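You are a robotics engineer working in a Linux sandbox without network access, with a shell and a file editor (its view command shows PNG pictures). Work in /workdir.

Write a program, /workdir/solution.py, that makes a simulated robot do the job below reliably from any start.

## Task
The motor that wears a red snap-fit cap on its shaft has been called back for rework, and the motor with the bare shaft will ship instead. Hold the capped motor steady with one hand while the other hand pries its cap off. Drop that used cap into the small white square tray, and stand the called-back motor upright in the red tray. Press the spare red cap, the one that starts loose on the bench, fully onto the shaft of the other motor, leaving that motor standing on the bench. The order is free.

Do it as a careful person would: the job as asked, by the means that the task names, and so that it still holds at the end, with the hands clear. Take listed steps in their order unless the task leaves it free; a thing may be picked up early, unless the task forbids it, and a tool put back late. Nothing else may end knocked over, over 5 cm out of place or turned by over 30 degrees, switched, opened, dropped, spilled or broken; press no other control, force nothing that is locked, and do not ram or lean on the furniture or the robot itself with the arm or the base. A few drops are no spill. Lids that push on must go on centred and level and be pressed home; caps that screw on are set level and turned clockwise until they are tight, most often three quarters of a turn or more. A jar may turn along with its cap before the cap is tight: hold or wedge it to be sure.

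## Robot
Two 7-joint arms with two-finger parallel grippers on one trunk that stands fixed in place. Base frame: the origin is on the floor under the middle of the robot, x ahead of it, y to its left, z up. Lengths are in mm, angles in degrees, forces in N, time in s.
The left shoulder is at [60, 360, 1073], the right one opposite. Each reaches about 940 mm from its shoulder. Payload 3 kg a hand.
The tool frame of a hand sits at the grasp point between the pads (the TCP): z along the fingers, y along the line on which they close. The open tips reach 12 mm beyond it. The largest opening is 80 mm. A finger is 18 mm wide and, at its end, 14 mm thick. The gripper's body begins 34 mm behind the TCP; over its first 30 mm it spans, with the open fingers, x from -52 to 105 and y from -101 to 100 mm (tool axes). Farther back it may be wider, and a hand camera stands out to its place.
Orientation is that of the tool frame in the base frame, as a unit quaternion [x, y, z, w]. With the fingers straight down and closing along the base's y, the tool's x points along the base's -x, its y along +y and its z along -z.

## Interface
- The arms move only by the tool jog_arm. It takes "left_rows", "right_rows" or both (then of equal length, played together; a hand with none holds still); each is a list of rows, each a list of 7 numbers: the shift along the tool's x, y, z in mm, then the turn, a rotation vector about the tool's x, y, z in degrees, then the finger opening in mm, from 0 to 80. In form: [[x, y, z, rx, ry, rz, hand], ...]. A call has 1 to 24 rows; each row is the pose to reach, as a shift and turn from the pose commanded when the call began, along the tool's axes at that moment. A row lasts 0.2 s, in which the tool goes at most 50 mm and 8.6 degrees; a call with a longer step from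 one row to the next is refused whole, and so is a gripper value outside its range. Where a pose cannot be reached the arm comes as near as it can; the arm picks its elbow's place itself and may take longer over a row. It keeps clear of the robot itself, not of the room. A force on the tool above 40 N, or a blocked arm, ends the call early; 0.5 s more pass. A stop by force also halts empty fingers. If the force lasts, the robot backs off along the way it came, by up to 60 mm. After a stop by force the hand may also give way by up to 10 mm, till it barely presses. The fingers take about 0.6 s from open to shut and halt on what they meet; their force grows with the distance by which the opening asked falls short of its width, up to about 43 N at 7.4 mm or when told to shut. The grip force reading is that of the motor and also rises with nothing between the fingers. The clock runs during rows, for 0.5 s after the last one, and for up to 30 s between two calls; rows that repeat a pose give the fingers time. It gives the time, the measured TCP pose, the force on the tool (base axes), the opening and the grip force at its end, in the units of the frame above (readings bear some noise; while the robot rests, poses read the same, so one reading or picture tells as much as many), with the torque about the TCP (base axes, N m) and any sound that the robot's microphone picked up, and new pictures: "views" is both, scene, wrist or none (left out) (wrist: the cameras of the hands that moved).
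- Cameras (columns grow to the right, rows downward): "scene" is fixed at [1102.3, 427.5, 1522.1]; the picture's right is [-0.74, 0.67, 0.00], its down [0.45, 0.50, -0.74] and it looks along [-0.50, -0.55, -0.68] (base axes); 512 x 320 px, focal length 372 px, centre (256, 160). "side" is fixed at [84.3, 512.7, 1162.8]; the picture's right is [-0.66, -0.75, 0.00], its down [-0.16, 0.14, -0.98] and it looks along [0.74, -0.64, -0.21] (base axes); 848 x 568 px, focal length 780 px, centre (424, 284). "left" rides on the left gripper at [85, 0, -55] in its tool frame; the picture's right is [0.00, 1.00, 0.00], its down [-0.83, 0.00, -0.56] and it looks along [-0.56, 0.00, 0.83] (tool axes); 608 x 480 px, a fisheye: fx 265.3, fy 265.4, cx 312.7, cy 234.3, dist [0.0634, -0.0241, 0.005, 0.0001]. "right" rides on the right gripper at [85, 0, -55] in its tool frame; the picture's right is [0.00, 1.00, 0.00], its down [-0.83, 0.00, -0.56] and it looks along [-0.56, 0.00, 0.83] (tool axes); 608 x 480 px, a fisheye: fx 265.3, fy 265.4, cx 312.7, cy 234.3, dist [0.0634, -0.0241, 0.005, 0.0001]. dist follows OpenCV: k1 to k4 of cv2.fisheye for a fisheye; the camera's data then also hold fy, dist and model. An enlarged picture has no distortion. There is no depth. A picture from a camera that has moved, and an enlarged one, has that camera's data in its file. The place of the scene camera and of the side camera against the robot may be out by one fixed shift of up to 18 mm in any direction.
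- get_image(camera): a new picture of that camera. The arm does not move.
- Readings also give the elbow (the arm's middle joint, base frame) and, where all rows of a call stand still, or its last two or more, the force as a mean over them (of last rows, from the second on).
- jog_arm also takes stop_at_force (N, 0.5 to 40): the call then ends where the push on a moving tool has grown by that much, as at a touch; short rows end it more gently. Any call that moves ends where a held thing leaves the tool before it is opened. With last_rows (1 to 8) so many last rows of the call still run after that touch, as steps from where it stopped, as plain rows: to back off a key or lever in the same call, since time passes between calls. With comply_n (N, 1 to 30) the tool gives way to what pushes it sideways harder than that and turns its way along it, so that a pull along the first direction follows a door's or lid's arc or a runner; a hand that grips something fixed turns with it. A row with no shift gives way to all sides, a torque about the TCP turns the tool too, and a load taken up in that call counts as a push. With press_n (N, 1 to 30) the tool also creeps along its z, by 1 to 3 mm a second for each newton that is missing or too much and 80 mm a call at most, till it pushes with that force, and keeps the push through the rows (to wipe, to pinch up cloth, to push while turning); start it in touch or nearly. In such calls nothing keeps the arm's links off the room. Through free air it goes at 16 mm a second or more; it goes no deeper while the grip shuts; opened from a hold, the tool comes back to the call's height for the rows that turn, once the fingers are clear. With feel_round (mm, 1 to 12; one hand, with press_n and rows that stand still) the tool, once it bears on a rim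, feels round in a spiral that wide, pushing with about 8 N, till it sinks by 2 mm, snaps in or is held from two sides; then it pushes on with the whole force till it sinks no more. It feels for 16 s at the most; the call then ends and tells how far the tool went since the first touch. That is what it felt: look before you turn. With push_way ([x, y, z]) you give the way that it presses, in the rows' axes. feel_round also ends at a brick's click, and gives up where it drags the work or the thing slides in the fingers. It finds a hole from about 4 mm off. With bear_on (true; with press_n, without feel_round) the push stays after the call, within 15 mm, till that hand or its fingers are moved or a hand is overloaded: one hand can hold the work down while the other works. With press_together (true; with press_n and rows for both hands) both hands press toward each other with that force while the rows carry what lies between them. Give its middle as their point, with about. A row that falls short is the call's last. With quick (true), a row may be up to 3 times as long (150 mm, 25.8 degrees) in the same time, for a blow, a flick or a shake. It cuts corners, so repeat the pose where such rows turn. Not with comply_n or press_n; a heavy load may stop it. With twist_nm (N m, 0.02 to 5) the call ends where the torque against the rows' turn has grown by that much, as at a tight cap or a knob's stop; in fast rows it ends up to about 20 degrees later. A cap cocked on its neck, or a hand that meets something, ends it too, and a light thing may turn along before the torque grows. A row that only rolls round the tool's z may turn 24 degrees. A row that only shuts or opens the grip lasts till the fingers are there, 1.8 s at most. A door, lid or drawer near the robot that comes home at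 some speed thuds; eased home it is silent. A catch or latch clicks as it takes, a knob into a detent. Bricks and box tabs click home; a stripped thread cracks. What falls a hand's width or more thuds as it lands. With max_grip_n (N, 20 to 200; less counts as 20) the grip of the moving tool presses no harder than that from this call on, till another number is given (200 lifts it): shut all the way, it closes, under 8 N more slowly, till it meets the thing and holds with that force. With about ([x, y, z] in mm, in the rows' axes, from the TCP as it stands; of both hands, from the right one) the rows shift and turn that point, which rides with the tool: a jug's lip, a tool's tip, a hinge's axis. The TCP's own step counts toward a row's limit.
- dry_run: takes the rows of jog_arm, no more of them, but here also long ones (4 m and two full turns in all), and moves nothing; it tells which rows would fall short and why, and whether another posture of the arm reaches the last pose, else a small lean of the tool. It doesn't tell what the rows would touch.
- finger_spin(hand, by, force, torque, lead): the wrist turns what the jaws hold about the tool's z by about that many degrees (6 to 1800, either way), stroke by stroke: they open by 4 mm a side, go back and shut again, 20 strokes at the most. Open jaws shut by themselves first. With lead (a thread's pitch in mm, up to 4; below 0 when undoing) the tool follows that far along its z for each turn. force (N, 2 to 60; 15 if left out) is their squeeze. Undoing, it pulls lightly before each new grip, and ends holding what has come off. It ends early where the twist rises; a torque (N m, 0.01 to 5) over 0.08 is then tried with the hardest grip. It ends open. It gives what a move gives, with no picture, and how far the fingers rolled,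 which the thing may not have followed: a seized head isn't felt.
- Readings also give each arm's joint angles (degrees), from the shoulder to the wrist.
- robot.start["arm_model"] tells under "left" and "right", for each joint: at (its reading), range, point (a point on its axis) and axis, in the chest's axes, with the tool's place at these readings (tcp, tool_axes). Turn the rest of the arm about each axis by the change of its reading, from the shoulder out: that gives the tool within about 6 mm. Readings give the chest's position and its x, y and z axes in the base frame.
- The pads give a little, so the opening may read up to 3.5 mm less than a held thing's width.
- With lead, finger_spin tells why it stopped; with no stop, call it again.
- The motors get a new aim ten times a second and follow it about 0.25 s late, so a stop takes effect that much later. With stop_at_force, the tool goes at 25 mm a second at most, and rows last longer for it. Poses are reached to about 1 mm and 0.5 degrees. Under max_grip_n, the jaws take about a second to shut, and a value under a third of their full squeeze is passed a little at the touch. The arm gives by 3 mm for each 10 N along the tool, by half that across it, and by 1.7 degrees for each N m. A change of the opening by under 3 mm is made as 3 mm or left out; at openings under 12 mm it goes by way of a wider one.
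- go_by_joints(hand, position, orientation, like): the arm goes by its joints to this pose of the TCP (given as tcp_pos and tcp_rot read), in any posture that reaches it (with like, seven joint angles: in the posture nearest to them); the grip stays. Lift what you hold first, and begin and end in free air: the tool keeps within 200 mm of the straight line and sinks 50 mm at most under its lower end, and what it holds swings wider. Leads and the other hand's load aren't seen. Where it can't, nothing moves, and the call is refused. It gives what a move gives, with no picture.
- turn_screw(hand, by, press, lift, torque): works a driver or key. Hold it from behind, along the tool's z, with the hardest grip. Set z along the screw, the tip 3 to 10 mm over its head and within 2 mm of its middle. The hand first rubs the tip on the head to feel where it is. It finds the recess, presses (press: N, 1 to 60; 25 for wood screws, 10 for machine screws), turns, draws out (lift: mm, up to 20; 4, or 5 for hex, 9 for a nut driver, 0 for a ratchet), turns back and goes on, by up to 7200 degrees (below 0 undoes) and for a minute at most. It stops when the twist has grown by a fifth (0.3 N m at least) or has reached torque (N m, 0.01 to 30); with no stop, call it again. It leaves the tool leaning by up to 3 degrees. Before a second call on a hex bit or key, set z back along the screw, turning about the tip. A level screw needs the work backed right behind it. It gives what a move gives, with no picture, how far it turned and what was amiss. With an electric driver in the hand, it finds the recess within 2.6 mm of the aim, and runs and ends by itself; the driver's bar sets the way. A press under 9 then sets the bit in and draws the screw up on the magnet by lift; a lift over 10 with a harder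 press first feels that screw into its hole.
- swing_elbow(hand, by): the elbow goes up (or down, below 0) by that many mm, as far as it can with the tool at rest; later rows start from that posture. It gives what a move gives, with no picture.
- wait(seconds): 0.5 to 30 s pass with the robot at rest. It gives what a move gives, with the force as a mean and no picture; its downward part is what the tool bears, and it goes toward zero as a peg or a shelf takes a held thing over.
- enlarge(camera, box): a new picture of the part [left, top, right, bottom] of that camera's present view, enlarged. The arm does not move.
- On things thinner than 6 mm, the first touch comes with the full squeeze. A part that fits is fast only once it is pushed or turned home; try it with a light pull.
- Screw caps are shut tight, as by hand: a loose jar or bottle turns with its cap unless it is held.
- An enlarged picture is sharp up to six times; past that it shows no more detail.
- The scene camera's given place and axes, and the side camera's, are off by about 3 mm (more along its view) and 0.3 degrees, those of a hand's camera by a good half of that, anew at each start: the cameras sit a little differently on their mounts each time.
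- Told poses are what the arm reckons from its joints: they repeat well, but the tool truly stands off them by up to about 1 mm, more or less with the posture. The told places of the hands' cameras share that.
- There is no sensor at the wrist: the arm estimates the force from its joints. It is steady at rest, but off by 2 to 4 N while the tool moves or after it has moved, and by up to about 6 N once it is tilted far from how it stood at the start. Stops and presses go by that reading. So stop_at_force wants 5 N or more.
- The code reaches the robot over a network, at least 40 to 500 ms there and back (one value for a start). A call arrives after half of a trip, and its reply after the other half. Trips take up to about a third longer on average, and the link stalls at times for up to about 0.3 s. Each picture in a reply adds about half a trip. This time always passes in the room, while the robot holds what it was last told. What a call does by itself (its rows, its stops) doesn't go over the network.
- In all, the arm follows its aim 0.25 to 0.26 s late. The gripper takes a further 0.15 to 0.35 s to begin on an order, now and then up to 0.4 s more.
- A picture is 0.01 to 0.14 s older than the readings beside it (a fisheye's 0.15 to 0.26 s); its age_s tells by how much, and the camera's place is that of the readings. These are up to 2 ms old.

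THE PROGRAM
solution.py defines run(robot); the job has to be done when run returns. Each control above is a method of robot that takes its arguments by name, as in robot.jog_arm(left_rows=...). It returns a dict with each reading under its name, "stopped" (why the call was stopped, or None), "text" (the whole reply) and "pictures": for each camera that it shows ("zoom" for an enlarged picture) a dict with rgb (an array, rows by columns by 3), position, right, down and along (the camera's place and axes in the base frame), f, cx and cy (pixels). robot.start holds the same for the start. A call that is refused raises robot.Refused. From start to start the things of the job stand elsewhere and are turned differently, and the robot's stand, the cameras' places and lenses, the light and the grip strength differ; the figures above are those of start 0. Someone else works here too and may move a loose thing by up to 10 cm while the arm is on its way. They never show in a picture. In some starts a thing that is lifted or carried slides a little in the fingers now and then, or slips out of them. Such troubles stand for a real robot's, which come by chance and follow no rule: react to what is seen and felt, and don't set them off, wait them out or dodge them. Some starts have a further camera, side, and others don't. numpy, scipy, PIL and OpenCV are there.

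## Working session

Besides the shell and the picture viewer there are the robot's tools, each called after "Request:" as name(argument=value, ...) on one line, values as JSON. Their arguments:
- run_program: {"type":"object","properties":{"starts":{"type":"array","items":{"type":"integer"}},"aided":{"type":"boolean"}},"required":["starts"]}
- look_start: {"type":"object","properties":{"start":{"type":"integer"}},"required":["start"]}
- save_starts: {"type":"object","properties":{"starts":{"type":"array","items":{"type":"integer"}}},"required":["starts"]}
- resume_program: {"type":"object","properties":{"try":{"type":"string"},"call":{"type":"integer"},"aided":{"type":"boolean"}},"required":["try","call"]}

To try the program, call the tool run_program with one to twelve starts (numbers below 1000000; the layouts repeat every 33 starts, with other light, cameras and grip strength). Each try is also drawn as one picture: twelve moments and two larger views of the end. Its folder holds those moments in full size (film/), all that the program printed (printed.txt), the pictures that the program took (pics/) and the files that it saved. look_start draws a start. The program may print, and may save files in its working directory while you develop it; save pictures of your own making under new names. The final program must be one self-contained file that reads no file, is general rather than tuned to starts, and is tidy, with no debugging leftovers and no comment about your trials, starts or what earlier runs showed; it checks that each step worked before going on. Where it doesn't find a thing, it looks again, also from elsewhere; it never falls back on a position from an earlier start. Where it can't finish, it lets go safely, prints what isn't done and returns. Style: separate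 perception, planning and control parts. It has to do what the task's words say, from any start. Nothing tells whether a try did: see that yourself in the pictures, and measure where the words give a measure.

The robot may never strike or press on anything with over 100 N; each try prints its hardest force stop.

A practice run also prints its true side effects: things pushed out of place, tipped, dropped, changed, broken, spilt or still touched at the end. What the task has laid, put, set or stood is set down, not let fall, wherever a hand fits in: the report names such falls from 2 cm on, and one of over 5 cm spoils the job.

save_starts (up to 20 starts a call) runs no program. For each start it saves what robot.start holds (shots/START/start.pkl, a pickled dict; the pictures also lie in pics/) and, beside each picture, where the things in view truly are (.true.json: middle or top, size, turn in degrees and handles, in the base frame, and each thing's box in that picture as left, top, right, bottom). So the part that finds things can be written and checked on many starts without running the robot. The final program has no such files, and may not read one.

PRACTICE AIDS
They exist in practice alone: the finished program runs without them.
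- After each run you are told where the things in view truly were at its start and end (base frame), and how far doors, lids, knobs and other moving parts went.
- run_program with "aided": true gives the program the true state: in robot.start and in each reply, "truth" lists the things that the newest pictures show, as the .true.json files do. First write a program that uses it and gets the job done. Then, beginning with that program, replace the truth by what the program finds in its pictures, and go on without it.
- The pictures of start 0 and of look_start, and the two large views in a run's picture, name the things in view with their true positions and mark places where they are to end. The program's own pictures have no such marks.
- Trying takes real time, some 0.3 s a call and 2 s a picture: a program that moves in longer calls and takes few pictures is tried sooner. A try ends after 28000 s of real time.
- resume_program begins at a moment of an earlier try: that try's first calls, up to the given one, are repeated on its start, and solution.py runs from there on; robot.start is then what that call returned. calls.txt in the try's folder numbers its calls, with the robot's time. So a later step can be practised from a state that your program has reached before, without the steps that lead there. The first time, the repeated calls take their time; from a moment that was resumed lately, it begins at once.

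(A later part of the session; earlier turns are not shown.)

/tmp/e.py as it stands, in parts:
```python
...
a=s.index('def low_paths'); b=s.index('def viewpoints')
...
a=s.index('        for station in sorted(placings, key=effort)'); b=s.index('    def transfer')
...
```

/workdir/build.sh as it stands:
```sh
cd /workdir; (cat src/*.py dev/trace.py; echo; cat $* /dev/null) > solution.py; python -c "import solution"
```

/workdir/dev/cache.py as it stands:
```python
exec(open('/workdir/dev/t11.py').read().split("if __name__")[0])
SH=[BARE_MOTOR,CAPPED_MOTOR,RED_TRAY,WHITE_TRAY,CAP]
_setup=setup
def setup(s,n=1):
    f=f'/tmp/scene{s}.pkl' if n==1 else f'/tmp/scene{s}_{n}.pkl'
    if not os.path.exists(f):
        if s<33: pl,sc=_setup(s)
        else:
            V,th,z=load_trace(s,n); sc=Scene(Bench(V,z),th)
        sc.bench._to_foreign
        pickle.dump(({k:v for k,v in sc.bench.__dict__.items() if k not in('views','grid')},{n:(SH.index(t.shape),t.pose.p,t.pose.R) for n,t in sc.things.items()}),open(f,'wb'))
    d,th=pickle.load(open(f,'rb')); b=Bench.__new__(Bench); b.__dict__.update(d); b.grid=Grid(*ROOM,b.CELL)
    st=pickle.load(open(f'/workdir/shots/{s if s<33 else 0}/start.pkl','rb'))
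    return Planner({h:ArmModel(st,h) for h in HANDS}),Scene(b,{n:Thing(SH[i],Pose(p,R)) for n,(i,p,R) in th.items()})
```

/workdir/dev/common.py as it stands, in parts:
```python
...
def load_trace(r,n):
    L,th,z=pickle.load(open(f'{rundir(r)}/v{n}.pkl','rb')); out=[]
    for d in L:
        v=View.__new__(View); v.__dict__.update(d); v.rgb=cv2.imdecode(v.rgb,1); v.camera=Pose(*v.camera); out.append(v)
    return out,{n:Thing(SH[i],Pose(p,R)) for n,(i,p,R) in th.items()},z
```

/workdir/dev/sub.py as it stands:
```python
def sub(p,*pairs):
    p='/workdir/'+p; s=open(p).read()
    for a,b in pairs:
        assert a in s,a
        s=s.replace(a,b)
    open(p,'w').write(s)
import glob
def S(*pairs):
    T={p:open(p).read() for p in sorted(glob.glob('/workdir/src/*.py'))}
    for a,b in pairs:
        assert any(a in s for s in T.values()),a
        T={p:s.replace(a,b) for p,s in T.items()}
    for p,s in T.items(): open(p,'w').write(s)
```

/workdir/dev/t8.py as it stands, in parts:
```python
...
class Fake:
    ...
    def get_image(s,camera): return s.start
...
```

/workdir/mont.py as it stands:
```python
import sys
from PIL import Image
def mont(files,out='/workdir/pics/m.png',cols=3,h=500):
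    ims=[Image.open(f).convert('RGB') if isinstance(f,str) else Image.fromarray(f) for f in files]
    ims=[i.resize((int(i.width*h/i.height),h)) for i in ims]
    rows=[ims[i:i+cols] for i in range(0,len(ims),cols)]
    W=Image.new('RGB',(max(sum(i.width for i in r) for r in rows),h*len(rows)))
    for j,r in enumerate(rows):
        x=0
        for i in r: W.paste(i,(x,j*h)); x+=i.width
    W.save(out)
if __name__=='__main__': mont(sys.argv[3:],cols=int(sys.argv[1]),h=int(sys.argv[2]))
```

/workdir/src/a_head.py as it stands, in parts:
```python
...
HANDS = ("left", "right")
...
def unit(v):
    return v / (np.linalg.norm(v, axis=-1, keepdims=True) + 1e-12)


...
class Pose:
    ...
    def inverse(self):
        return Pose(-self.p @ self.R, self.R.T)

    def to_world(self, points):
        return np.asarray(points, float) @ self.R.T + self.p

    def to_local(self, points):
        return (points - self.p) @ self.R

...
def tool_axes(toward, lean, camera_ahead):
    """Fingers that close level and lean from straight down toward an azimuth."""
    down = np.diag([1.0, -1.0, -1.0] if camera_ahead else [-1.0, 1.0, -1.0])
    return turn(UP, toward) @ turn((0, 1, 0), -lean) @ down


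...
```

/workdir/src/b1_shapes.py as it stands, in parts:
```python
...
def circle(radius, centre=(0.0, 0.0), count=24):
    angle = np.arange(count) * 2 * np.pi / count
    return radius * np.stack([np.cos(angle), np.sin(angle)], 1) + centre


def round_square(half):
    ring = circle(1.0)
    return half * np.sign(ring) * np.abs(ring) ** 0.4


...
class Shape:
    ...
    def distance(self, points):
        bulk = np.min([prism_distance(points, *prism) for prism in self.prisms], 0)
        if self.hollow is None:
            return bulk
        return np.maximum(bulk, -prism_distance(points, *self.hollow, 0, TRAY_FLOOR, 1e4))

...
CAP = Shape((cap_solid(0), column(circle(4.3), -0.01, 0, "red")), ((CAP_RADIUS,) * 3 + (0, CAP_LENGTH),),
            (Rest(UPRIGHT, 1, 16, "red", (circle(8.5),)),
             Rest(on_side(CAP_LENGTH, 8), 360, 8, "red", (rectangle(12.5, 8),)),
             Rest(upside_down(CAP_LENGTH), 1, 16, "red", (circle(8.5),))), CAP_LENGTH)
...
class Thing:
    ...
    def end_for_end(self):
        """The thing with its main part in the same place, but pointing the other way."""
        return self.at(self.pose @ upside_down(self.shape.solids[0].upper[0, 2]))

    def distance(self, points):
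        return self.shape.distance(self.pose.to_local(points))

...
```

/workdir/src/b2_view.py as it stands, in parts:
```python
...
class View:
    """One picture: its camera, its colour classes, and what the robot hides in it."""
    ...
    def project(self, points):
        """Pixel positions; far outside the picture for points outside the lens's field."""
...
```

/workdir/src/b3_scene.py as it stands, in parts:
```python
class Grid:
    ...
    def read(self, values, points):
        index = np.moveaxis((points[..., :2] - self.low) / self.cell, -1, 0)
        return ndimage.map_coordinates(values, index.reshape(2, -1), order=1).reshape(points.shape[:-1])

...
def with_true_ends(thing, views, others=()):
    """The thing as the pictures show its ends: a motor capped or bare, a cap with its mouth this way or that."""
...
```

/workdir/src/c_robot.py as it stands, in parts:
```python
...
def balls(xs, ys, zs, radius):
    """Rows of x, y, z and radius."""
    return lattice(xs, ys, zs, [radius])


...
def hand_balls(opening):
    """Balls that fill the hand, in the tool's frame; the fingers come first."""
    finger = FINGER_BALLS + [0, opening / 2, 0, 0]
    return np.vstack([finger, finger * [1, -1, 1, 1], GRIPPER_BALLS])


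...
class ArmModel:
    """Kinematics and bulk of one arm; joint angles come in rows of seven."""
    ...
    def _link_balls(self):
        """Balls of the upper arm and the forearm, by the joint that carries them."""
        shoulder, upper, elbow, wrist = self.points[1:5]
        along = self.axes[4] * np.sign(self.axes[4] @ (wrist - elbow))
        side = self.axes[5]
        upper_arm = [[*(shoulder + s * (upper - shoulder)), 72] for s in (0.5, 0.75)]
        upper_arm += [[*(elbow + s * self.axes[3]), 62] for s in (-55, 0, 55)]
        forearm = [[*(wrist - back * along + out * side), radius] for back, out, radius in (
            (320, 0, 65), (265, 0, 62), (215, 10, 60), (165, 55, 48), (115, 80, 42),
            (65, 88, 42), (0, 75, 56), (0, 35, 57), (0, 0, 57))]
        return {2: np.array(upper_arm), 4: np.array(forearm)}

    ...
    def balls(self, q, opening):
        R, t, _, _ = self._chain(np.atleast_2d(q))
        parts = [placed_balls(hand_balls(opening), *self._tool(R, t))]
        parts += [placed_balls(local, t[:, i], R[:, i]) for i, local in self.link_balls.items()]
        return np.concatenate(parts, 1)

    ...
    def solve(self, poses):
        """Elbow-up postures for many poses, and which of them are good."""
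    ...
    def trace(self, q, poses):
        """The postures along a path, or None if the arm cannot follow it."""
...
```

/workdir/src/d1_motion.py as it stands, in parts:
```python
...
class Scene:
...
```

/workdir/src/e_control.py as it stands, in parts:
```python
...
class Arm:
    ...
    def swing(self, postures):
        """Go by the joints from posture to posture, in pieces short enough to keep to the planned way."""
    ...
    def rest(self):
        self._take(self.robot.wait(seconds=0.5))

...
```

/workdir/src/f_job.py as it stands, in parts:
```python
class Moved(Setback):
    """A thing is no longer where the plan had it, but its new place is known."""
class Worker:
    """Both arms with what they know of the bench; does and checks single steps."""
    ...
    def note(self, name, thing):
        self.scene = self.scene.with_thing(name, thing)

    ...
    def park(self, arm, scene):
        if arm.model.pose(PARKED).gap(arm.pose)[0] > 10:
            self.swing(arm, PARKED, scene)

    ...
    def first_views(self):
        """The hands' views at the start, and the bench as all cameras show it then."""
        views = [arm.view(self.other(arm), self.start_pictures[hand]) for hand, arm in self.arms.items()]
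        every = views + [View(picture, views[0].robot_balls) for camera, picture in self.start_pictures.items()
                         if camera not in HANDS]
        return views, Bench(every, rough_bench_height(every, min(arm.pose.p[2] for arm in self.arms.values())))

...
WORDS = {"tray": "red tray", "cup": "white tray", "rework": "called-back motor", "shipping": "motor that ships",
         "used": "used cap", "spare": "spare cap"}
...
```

```bash
cd /workdir && cat > /tmp/a.py <<'E'
exec(open('/workdir/dev/cache.py').read())
for k in (44,50):
    V,th,z=load_trace(126,k); v=V[0]; B=v.robot_balls
    pose=Pose(np.array([880.5,-10.5,809.]),tool_axes(-30,45,True))
    n=len(hand_balls(34)); C=B[:n+14].copy(); C[:,2]-=60; print(pose.to_local(C[[n-1,n+13,n+11],:3]).round())
    for t in (th['shipping'],load_trace(126,54)[1]['shipping']):
        d=t.distance(C[:,:3])-C[:,3]; print([(pose.to_local(C[i,:3]).round().tolist(),round(d[i],1)) for i in np.argsort(d)[:4]])
print(pose.to_local(t.pose.to_world(np.r_[np.c_[round_square(30),np.full(24,84)][::2],[[0,0,111.6]]])).round())
E
OMP_NUM_THREADS=1 python /tmp/a.py
```

```text
[[  -1.   -1. -256.]
 [ -88.   14. -208.]
 [-100.  -60. -208.]]
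[([-1.0, 64.0, -129.0], np.float64(10.1)), ([-1.0, 77.0, -91.0], np.float64(10.7)), ([-1.0, 51.0, -91.0], np.float64(27.2)), ([-1.0, -1.0, -129.0], np.float64(30.8))]
[([-1.0, 77.0, -91.0], np.float64(2.1)), ([-1.0, 64.0, -129.0], np.float64(5.4)), ([-1.0, 51.0, -91.0], np.float64(19.6)), ([-1.0, 81.0, -61.0], np.float64(23.8))]
[[  -1.   -1. -256.]
 [ -88.   15. -208.]
 [-100.  -59. -208.]]
[([-1.0, 77.0, -91.0], np.float64(6.0)), ([-1.0, 64.0, -129.0], np.float64(7.0)), ([-1.0, 51.0, -91.0], np.float64(23.1)), ([-1.0, 81.0, -61.0], np.float64(28.0))]
[([-1.0, 77.0, -91.0], np.float64(1.7)), ([-1.0, 64.0, -129.0], np.float64(4.8)), ([-1.0, 51.0, -91.0], np.float64(19.3)), ([-1.0, 81.0, -61.0], np.float64(23.2))]
[[ -25.   81. -117.]
 [ -37.   66. -129.]
 [ -42.   65. -134.]
 [ -55.   79. -147.]
 [ -66.   96. -158.]
 [ -66.  104. -158.]
 [ -56.  122. -148.]
 [ -45.  137. -136.]
 [ -39.  138. -131.]
 [ -26.  124. -118.]
 [ -15.  107. -107.]
 [ -15.   99. -107.]
 [ -21.  101. -152.]]
```

View /workdir/runs/013_start126/film/10_678s.png

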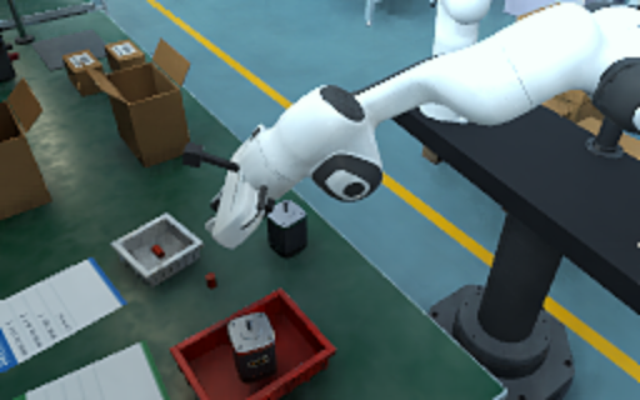

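```bash
cd /workdir && cat > /tmp/a.py <<'E'
exec(open('/workdir/dev/common.py').read())
import json
from PIL import Image
def over(pic,B,k=2):
    v=View(pic,np.zeros((0,4))); im=cv2.resize(v.rgb,None,fx=k,fy=k,interpolation=cv2.INTER_CUBIC)
    for b in B:
        if b[3]>17:
            u=v.project(b[:3]); r=b[3]/v.camera.to_local(b[:3])[2]*v.focal[0]
            if r>0: cv2.circle(im,tuple(int(x) for x in u*k),int(r*k),(255,0,0),1,cv2.LINE_AA)
    return im
out=[]
j=json.load(open('/workdir/runs/013_start126/pics/000_scene.json')); print(j)
for s in (0,3,5):
    st=pickle.load(open(f'/workdir/shots/{s}/start.pkl','rb'))
    B=np.vstack([ArmModel(st,h).balls(np.array(st[h+'_joint angles']),80)[0] for h in HANDS]); out.append(over(st['pictures']['scene'],B))
    print([ArmModel(st,h).axes[5] for h in HANDS])
out.append(over(st['pictures'].get('side',st['pictures']['scene']),B))
mont(out,cols=2,h=500)
E
OMP_NUM_THREADS=1 python /tmp/a.py
```

```text
{'position': [1014.4, 645.4, 1519.3], 'right': [-0.8726, 0.4885, 0.0], 'down': [0.3131, 0.5594, -0.7675], 'along': [-0.3749, -0.6697, -0.6411], 'f': 427.2, 'cx': 256.0, 'cy': 160.0, 'age_s': 0.089}
[array([ 0.24,  0.97, -0.  ]), array([-0.36,  0.93, -0.  ])]
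[array([0.16, 0.99, 0.  ]), array([-0.16,  0.99, -0.  ])]
[array([0.35, 0.94, 0.  ]), array([-0.11,  0.99, -0.  ])]
```

View /workdir/pics/m.png

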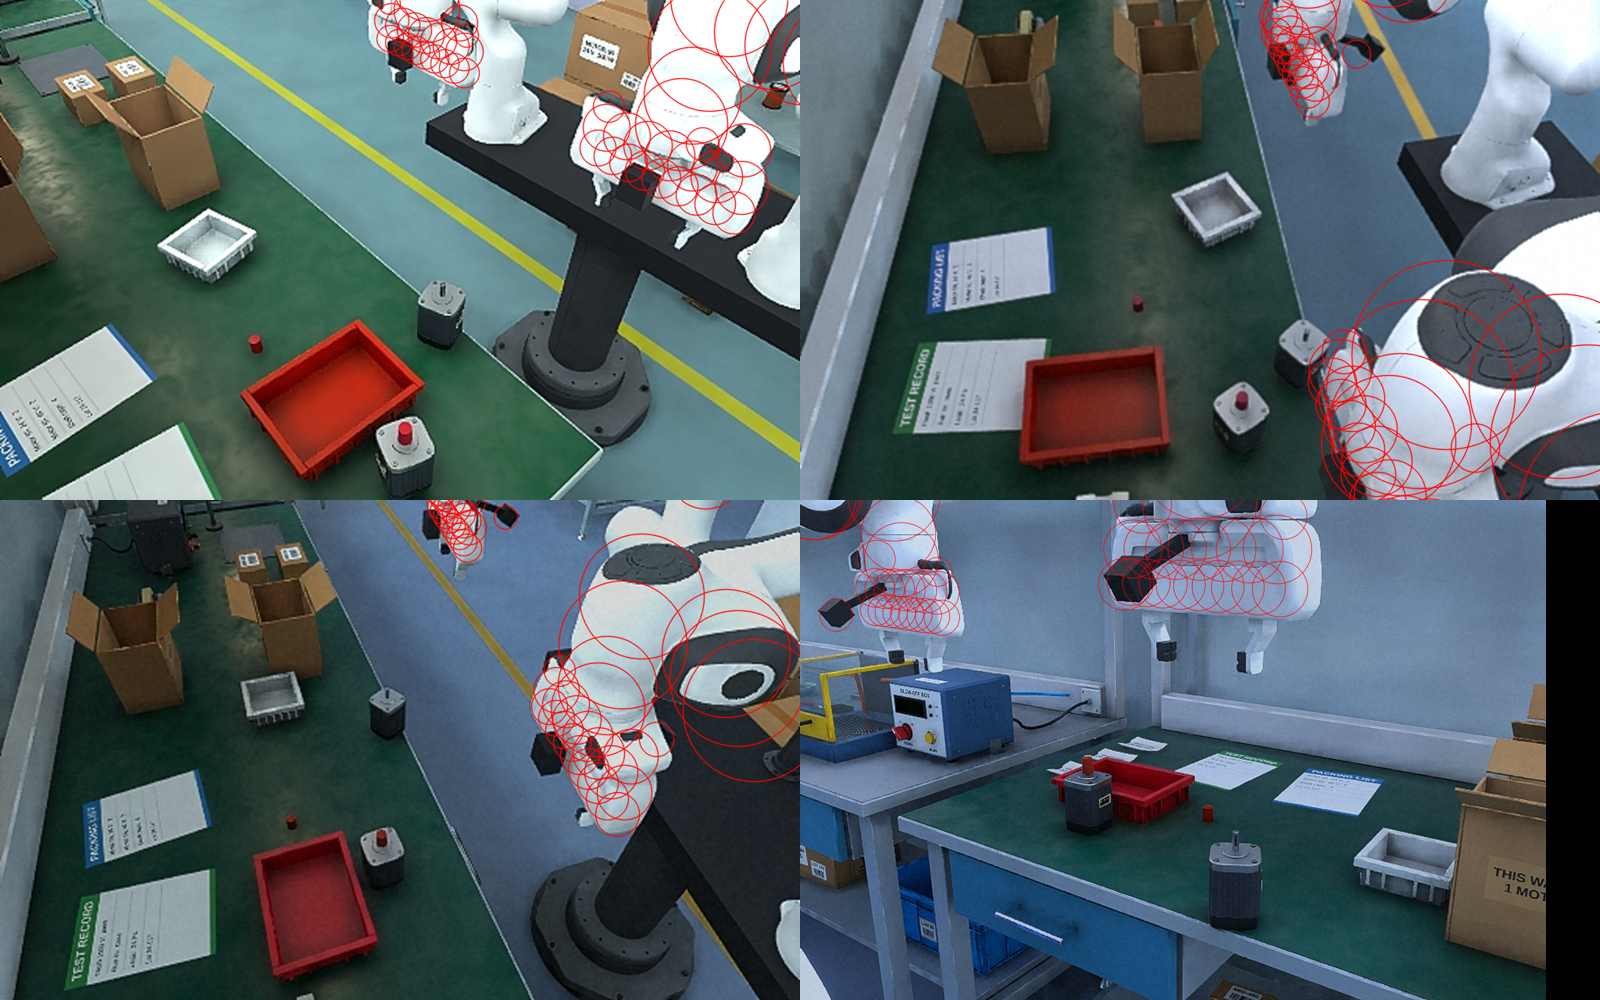

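```bash
cd /workdir && cat > dev/e6.py <<'E'

def run(robot):
    w=Worker(robot); views,bench=w.first_views(); aloft=Scene(bench,{},headroom=220.0); out=[]
    def snap(cams):
        for c in cams:
            p=robot.get_image(camera=c)['pictures'][c]; out.append((dict(p),{h:a.joints for h,a in w.arms.items()}))
    L,R=w.arms['left'],w.arms['right']
    def go(arm,p,az,lean,ahead=True):
        q,ok=arm.model.solve([Pose(np.array(p,float),tool_axes(az,lean,ahead))]); print(q,ok); w.swing(arm,q[0],aloft); arm.rest()
    w.park(R,aloft); go(L,[760,20,1060],-25,30); snap(['scene','side'])
    go(L,[700,0,1130],-80,70); snap(['scene','side'])
    go(L,[620,330,1330],-105,80); go(R,[760,-200,1060],10,30); snap(['scene','side','left'])
    go(R,[620,-330,1330],105,80); go(L,[760,200,1060],-10,30); snap(['right'])
    go(R,[620,-250,1180],95,100); snap(['right'])
    pickle.dump((out,{k:v for k,v in robot.start.items() if k!='pictures'}),open('arms.pkl','wb'))
E
sed -i 's/side = self.axes\[5\]/side = -self.axes[5]/' src/c_robot.py && sh build.sh dev/e6.py
```

```text
(no output)
```

Request:
run_program(starts=[5], aided=true)

```text
start 5: the program ran to its end; ended at 68 s after 32 calls; force stops 0; side effects: none; picture: runs/014_start5/film.png
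truly, at the start (base frame, mm): finished motor middle [723.0, 90.0, 835.0], turned -171.0 degrees; shaft cap middle [723.0, 91.0, 897.0], turned -171.0 degrees; white counting cup middle [879.0, -369.0, 813.0], turned -174.0 degrees; red rework tray top [841.0, 131.0, 797.0], turned -83.0 degrees; finished motor middle [647.0, -245.0, 835.0], turned -145.0 degrees; motor shaft middle [646.0, -244.0, 892.0], turned to -0.0 degrees (shut 0.0, open 360.0); front carton flap middle [742.0, -542.0, 976.0], turned to 148.5 degrees (shut 0.0, open 150.0); red rework tray middle [841.0, 131.0, 815.0], turned -83.0 degrees
truly, at the end (base frame, mm): finished motor middle [723.0, 90.0, 835.0], turned -171.0 degrees; shaft cap middle [723.0, 91.0, 897.0], turned -171.0 degrees; white counting cup middle [879.0, -369.0, 813.0], turned -174.0 degrees; red rework tray top [841.0, 131.0, 797.0], turned -83.0 degrees; finished motor middle [647.0, -245.0, 835.0], turned -145.0 degrees; red rework tray middle [841.0, 131.0, 815.0], turned -83.0 degrees; motor shaft middle [646.0, -244.0, 892.0], turned to -0.0 degrees (shut 0.0, open 360.0); desiccant sachet middle [887.0, 308.0, 797.0]; shaft cap middle [864.0, -36.0, 805.0], turned 96.0 degrees; desiccant sachet middle [996.0, 320.0, 797.0]; front carton flap middle [742.0, -542.0, 976.0], turned to 148.5 degrees (shut 0.0, open 150.0); packing bench left drawer middle [770.0, 64.0, 682.0], slid to 0.0 (shut 0.0, open 340.0); blow-off box blow button middle [741.0, 583.0, 847.0], slid to -0.0 (shut 0.0, open 4.0); test record middle [1101.0, 100.0, 793.0], its own corners [[993.0, 170.0, 793.0], [999.0, 22.0, 793.0], [1209.0, 30.0, 793.0], [1203.0, 178.0, 793.0]], 100% lying open; back carton flap middle [913.0, -524.0,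 976.0], turned to 147.8 degrees (shut 0.0, open 150.0)
truly, parts that move: motor shaft turns from 0 (shut) to 360 (open) degrees: -0 at the start, -0 to -0 on the way, -0 at the end; front carton flap turns from 0 (shut) to 150 (open) degrees: 148.5 at the start, 148.5 to 148.5 on the way, 148.5 at the end; packing bench left drawer slides from 0 (shut) to 340 (open) mm: 0 at the start, 0 to 0 on the way, 0 at the end; front carton flap turns from 0 (shut) to 150 (open) degrees: 148.5 at the start, 148.5 to 148.5 on the way, 148.5 at the end; back carton flap turns from 0 (shut) to 150 (open) degrees: 147.8 at the start, 147.8 to 147.8 on the way, 147.8 at the end; front carton flap turns from 0 (shut) to 150 (open) degrees: 146.5 at the start, 146.5 to 146.5 on the way, 146.5 at the end; blow-off box blow button slides from 0 (shut) to 4 (open) mm: -0 at the start, -0 to -0 on the way, -0 at the end
[[  26.1   28.5   -0.2   90.8   -0.7   30.7 -178.5]] [ True]
[[ 4.4 20.8 18.7 98.8 79.5 50.  69.2]] [ True]
[[-24.4  16.8   6.4  80.2  72.1 120.8  75.7]] [ True]
[[  13.7   18.1   -0.8  106.9   -2.9   25.1 -174.7]] [ True]
[[-24.4  16.8   6.4  80.2  72.1 120.8  75.7]] [ True]
[[  13.7   18.1   -0.8  106.9   -2.9   25.1 -174.7]] [ True]
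[[-22.4  15.2  11.4 111.7  86.1 107.3  54.7]] [ True]
```

```bash
cd /workdir && cat > dev/arms.py <<'E'
exec(open('/workdir/dev/common.py').read())
def over(pic,B,k=2):
    v=View(pic,np.zeros((0,4))); im=cv2.resize(v.rgb,None,fx=k,fy=k,interpolation=cv2.INTER_CUBIC); m=np.zeros(im.shape[:2],np.uint8)
    for b in B:
        s=b[:3]-v.eye; d=np.linalg.norm(s)
        if d<b[3]+100: continue
        a=unit(np.cross(s,[.3,.5,.8])); ring=b[:3]+circle(b[3]*d/np.sqrt(d*d-b[3]**2))@[a,np.cross(unit(s),a)]
        u=v.project(ring); u=u[(u>-900).all(1)]
        if len(u)>2: cv2.fillConvexPoly(m,(u*k).astype(np.int32),1)
    im[cv2.morphologyEx(m,cv2.MORPH_GRADIENT,np.ones((3,3)))>0]=(255,0,0)
    return im
shots,st=pickle.load(open('/workdir/runs/014_start5/arms.pkl','rb')); M={h:ArmModel(st,h) for h in HANDS}
mont([over(p,np.vstack([M[h].balls(q[h],80)[0] for h in HANDS])) for i,(p,q) in enumerate(shots) if i in(0,1,2,3,4,6,7,8)],cols=3,h=420)
E
OMP_NUM_THREADS=1 python dev/arms.py
```

```text
(no output)
```

View /workdir/pics/m.png

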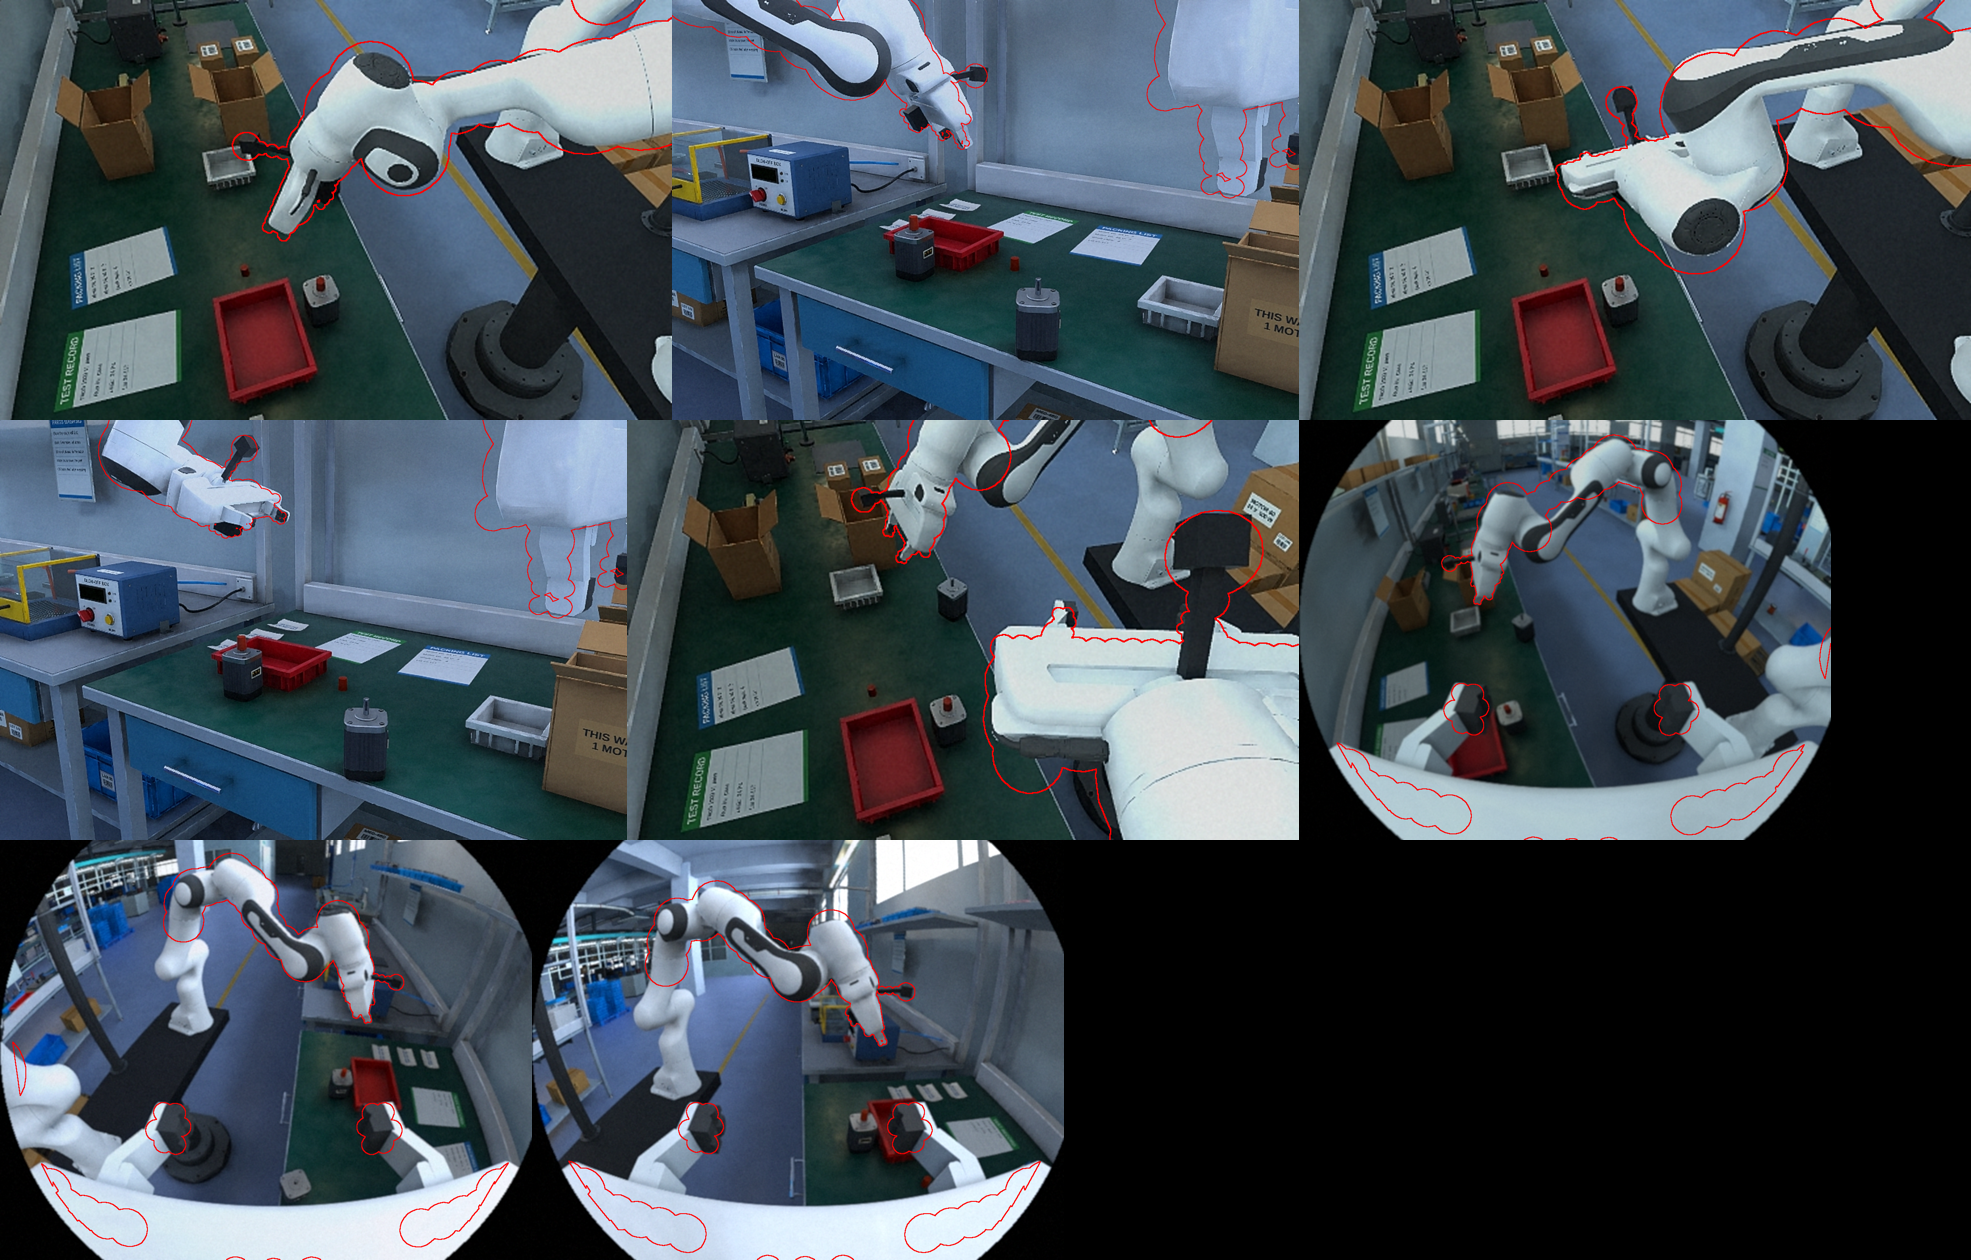

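```bash
cd /workdir && python - <<'E'
import sys; sys.path.insert(0,'dev')
from sub import S
S(('        side = -self.axes[5]\n','        inward = -np.sign(shoulder[1]) * self.axes[5]    # the arms are mirror images of each other\n'),
('out * side), radius]','out * inward), radius]'),
('(0, 75, 56)','(0, 75, 58)'),
('''    [[73, 0, -76, 9], [58, 0, -83, 9], [43, 0, -90, 9], [0, 65, -128, 26], [0, -82, -115, 18]],
''','''    [[73, 0, -76, 9], [58, 0, -83, 9], [43, 0, -90, 9]],
    balls([0], [-65, 65], [-128], 26),
    balls([0], [-82, 82], [-115], 18),
'''),
('0.7 * sums[2] / max(sums[3], 1)','0.7 * sums[2] / max(sums[3], 150)'),
('''        self.note(name, thing)
        trace(f"grasp {name}''','''        self.note(name, thing)
        if thing.shape is CAP and with_true_ends(thing, views) is not thing:
            self.note(name, thing.end_for_end())
            raise Moved(f"the {WORDS[name]} lies the other way round")
        trace(f"grasp {name}'''),
('''        arm.grip = held.pose.inverse() @ arm.pose
''','''        if arm.load == "spare":
            held = with_true_ends(held, [view])
        arm.grip = held.pose.inverse() @ arm.pose
'''))
E
OMP_NUM_THREADS=1 python dev/arms.py; ls /tmp/scene*.pkl | wc -l; ls runs | grep start | sed 's/.*start//' | sort -n | uniq | awk '{printf "%s(%s) ",$1,$1%33}'; ls runs/*/views.pkl
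```

```text
24
0(0) 4(4) 5(5) 7(7) 8(8) 17(17) 18(18) 20(20) 21(21) 27(27) 30(30) 32(32) 99(0) 100(1) 101(2) 102(3) 103(4) 104(5) 105(6) 106(7) 107(8) 108(9) 109(10) 110(11) 111(12) 112(13) 113(14) 114(15) 115(16) 117(18) 118(19) 119(20) 120(21) 121(22) 122(23) 123(24) 124(25) 125(26) 126(27) 127(28) 128(29) 129(30) 130(31) 131(32) runs/009_start0/views.pkl
runs/009_start17/views.pkl
runs/009_start18/views.pkl
runs/009_start20/views.pkl
runs/009_start21/views.pkl
runs/009_start27/views.pkl
runs/009_start30/views.pkl
runs/009_start32/views.pkl
runs/009_start4/views.pkl
runs/009_start5/views.pkl
runs/009_start7/views.pkl
runs/009_start8/views.pkl
```

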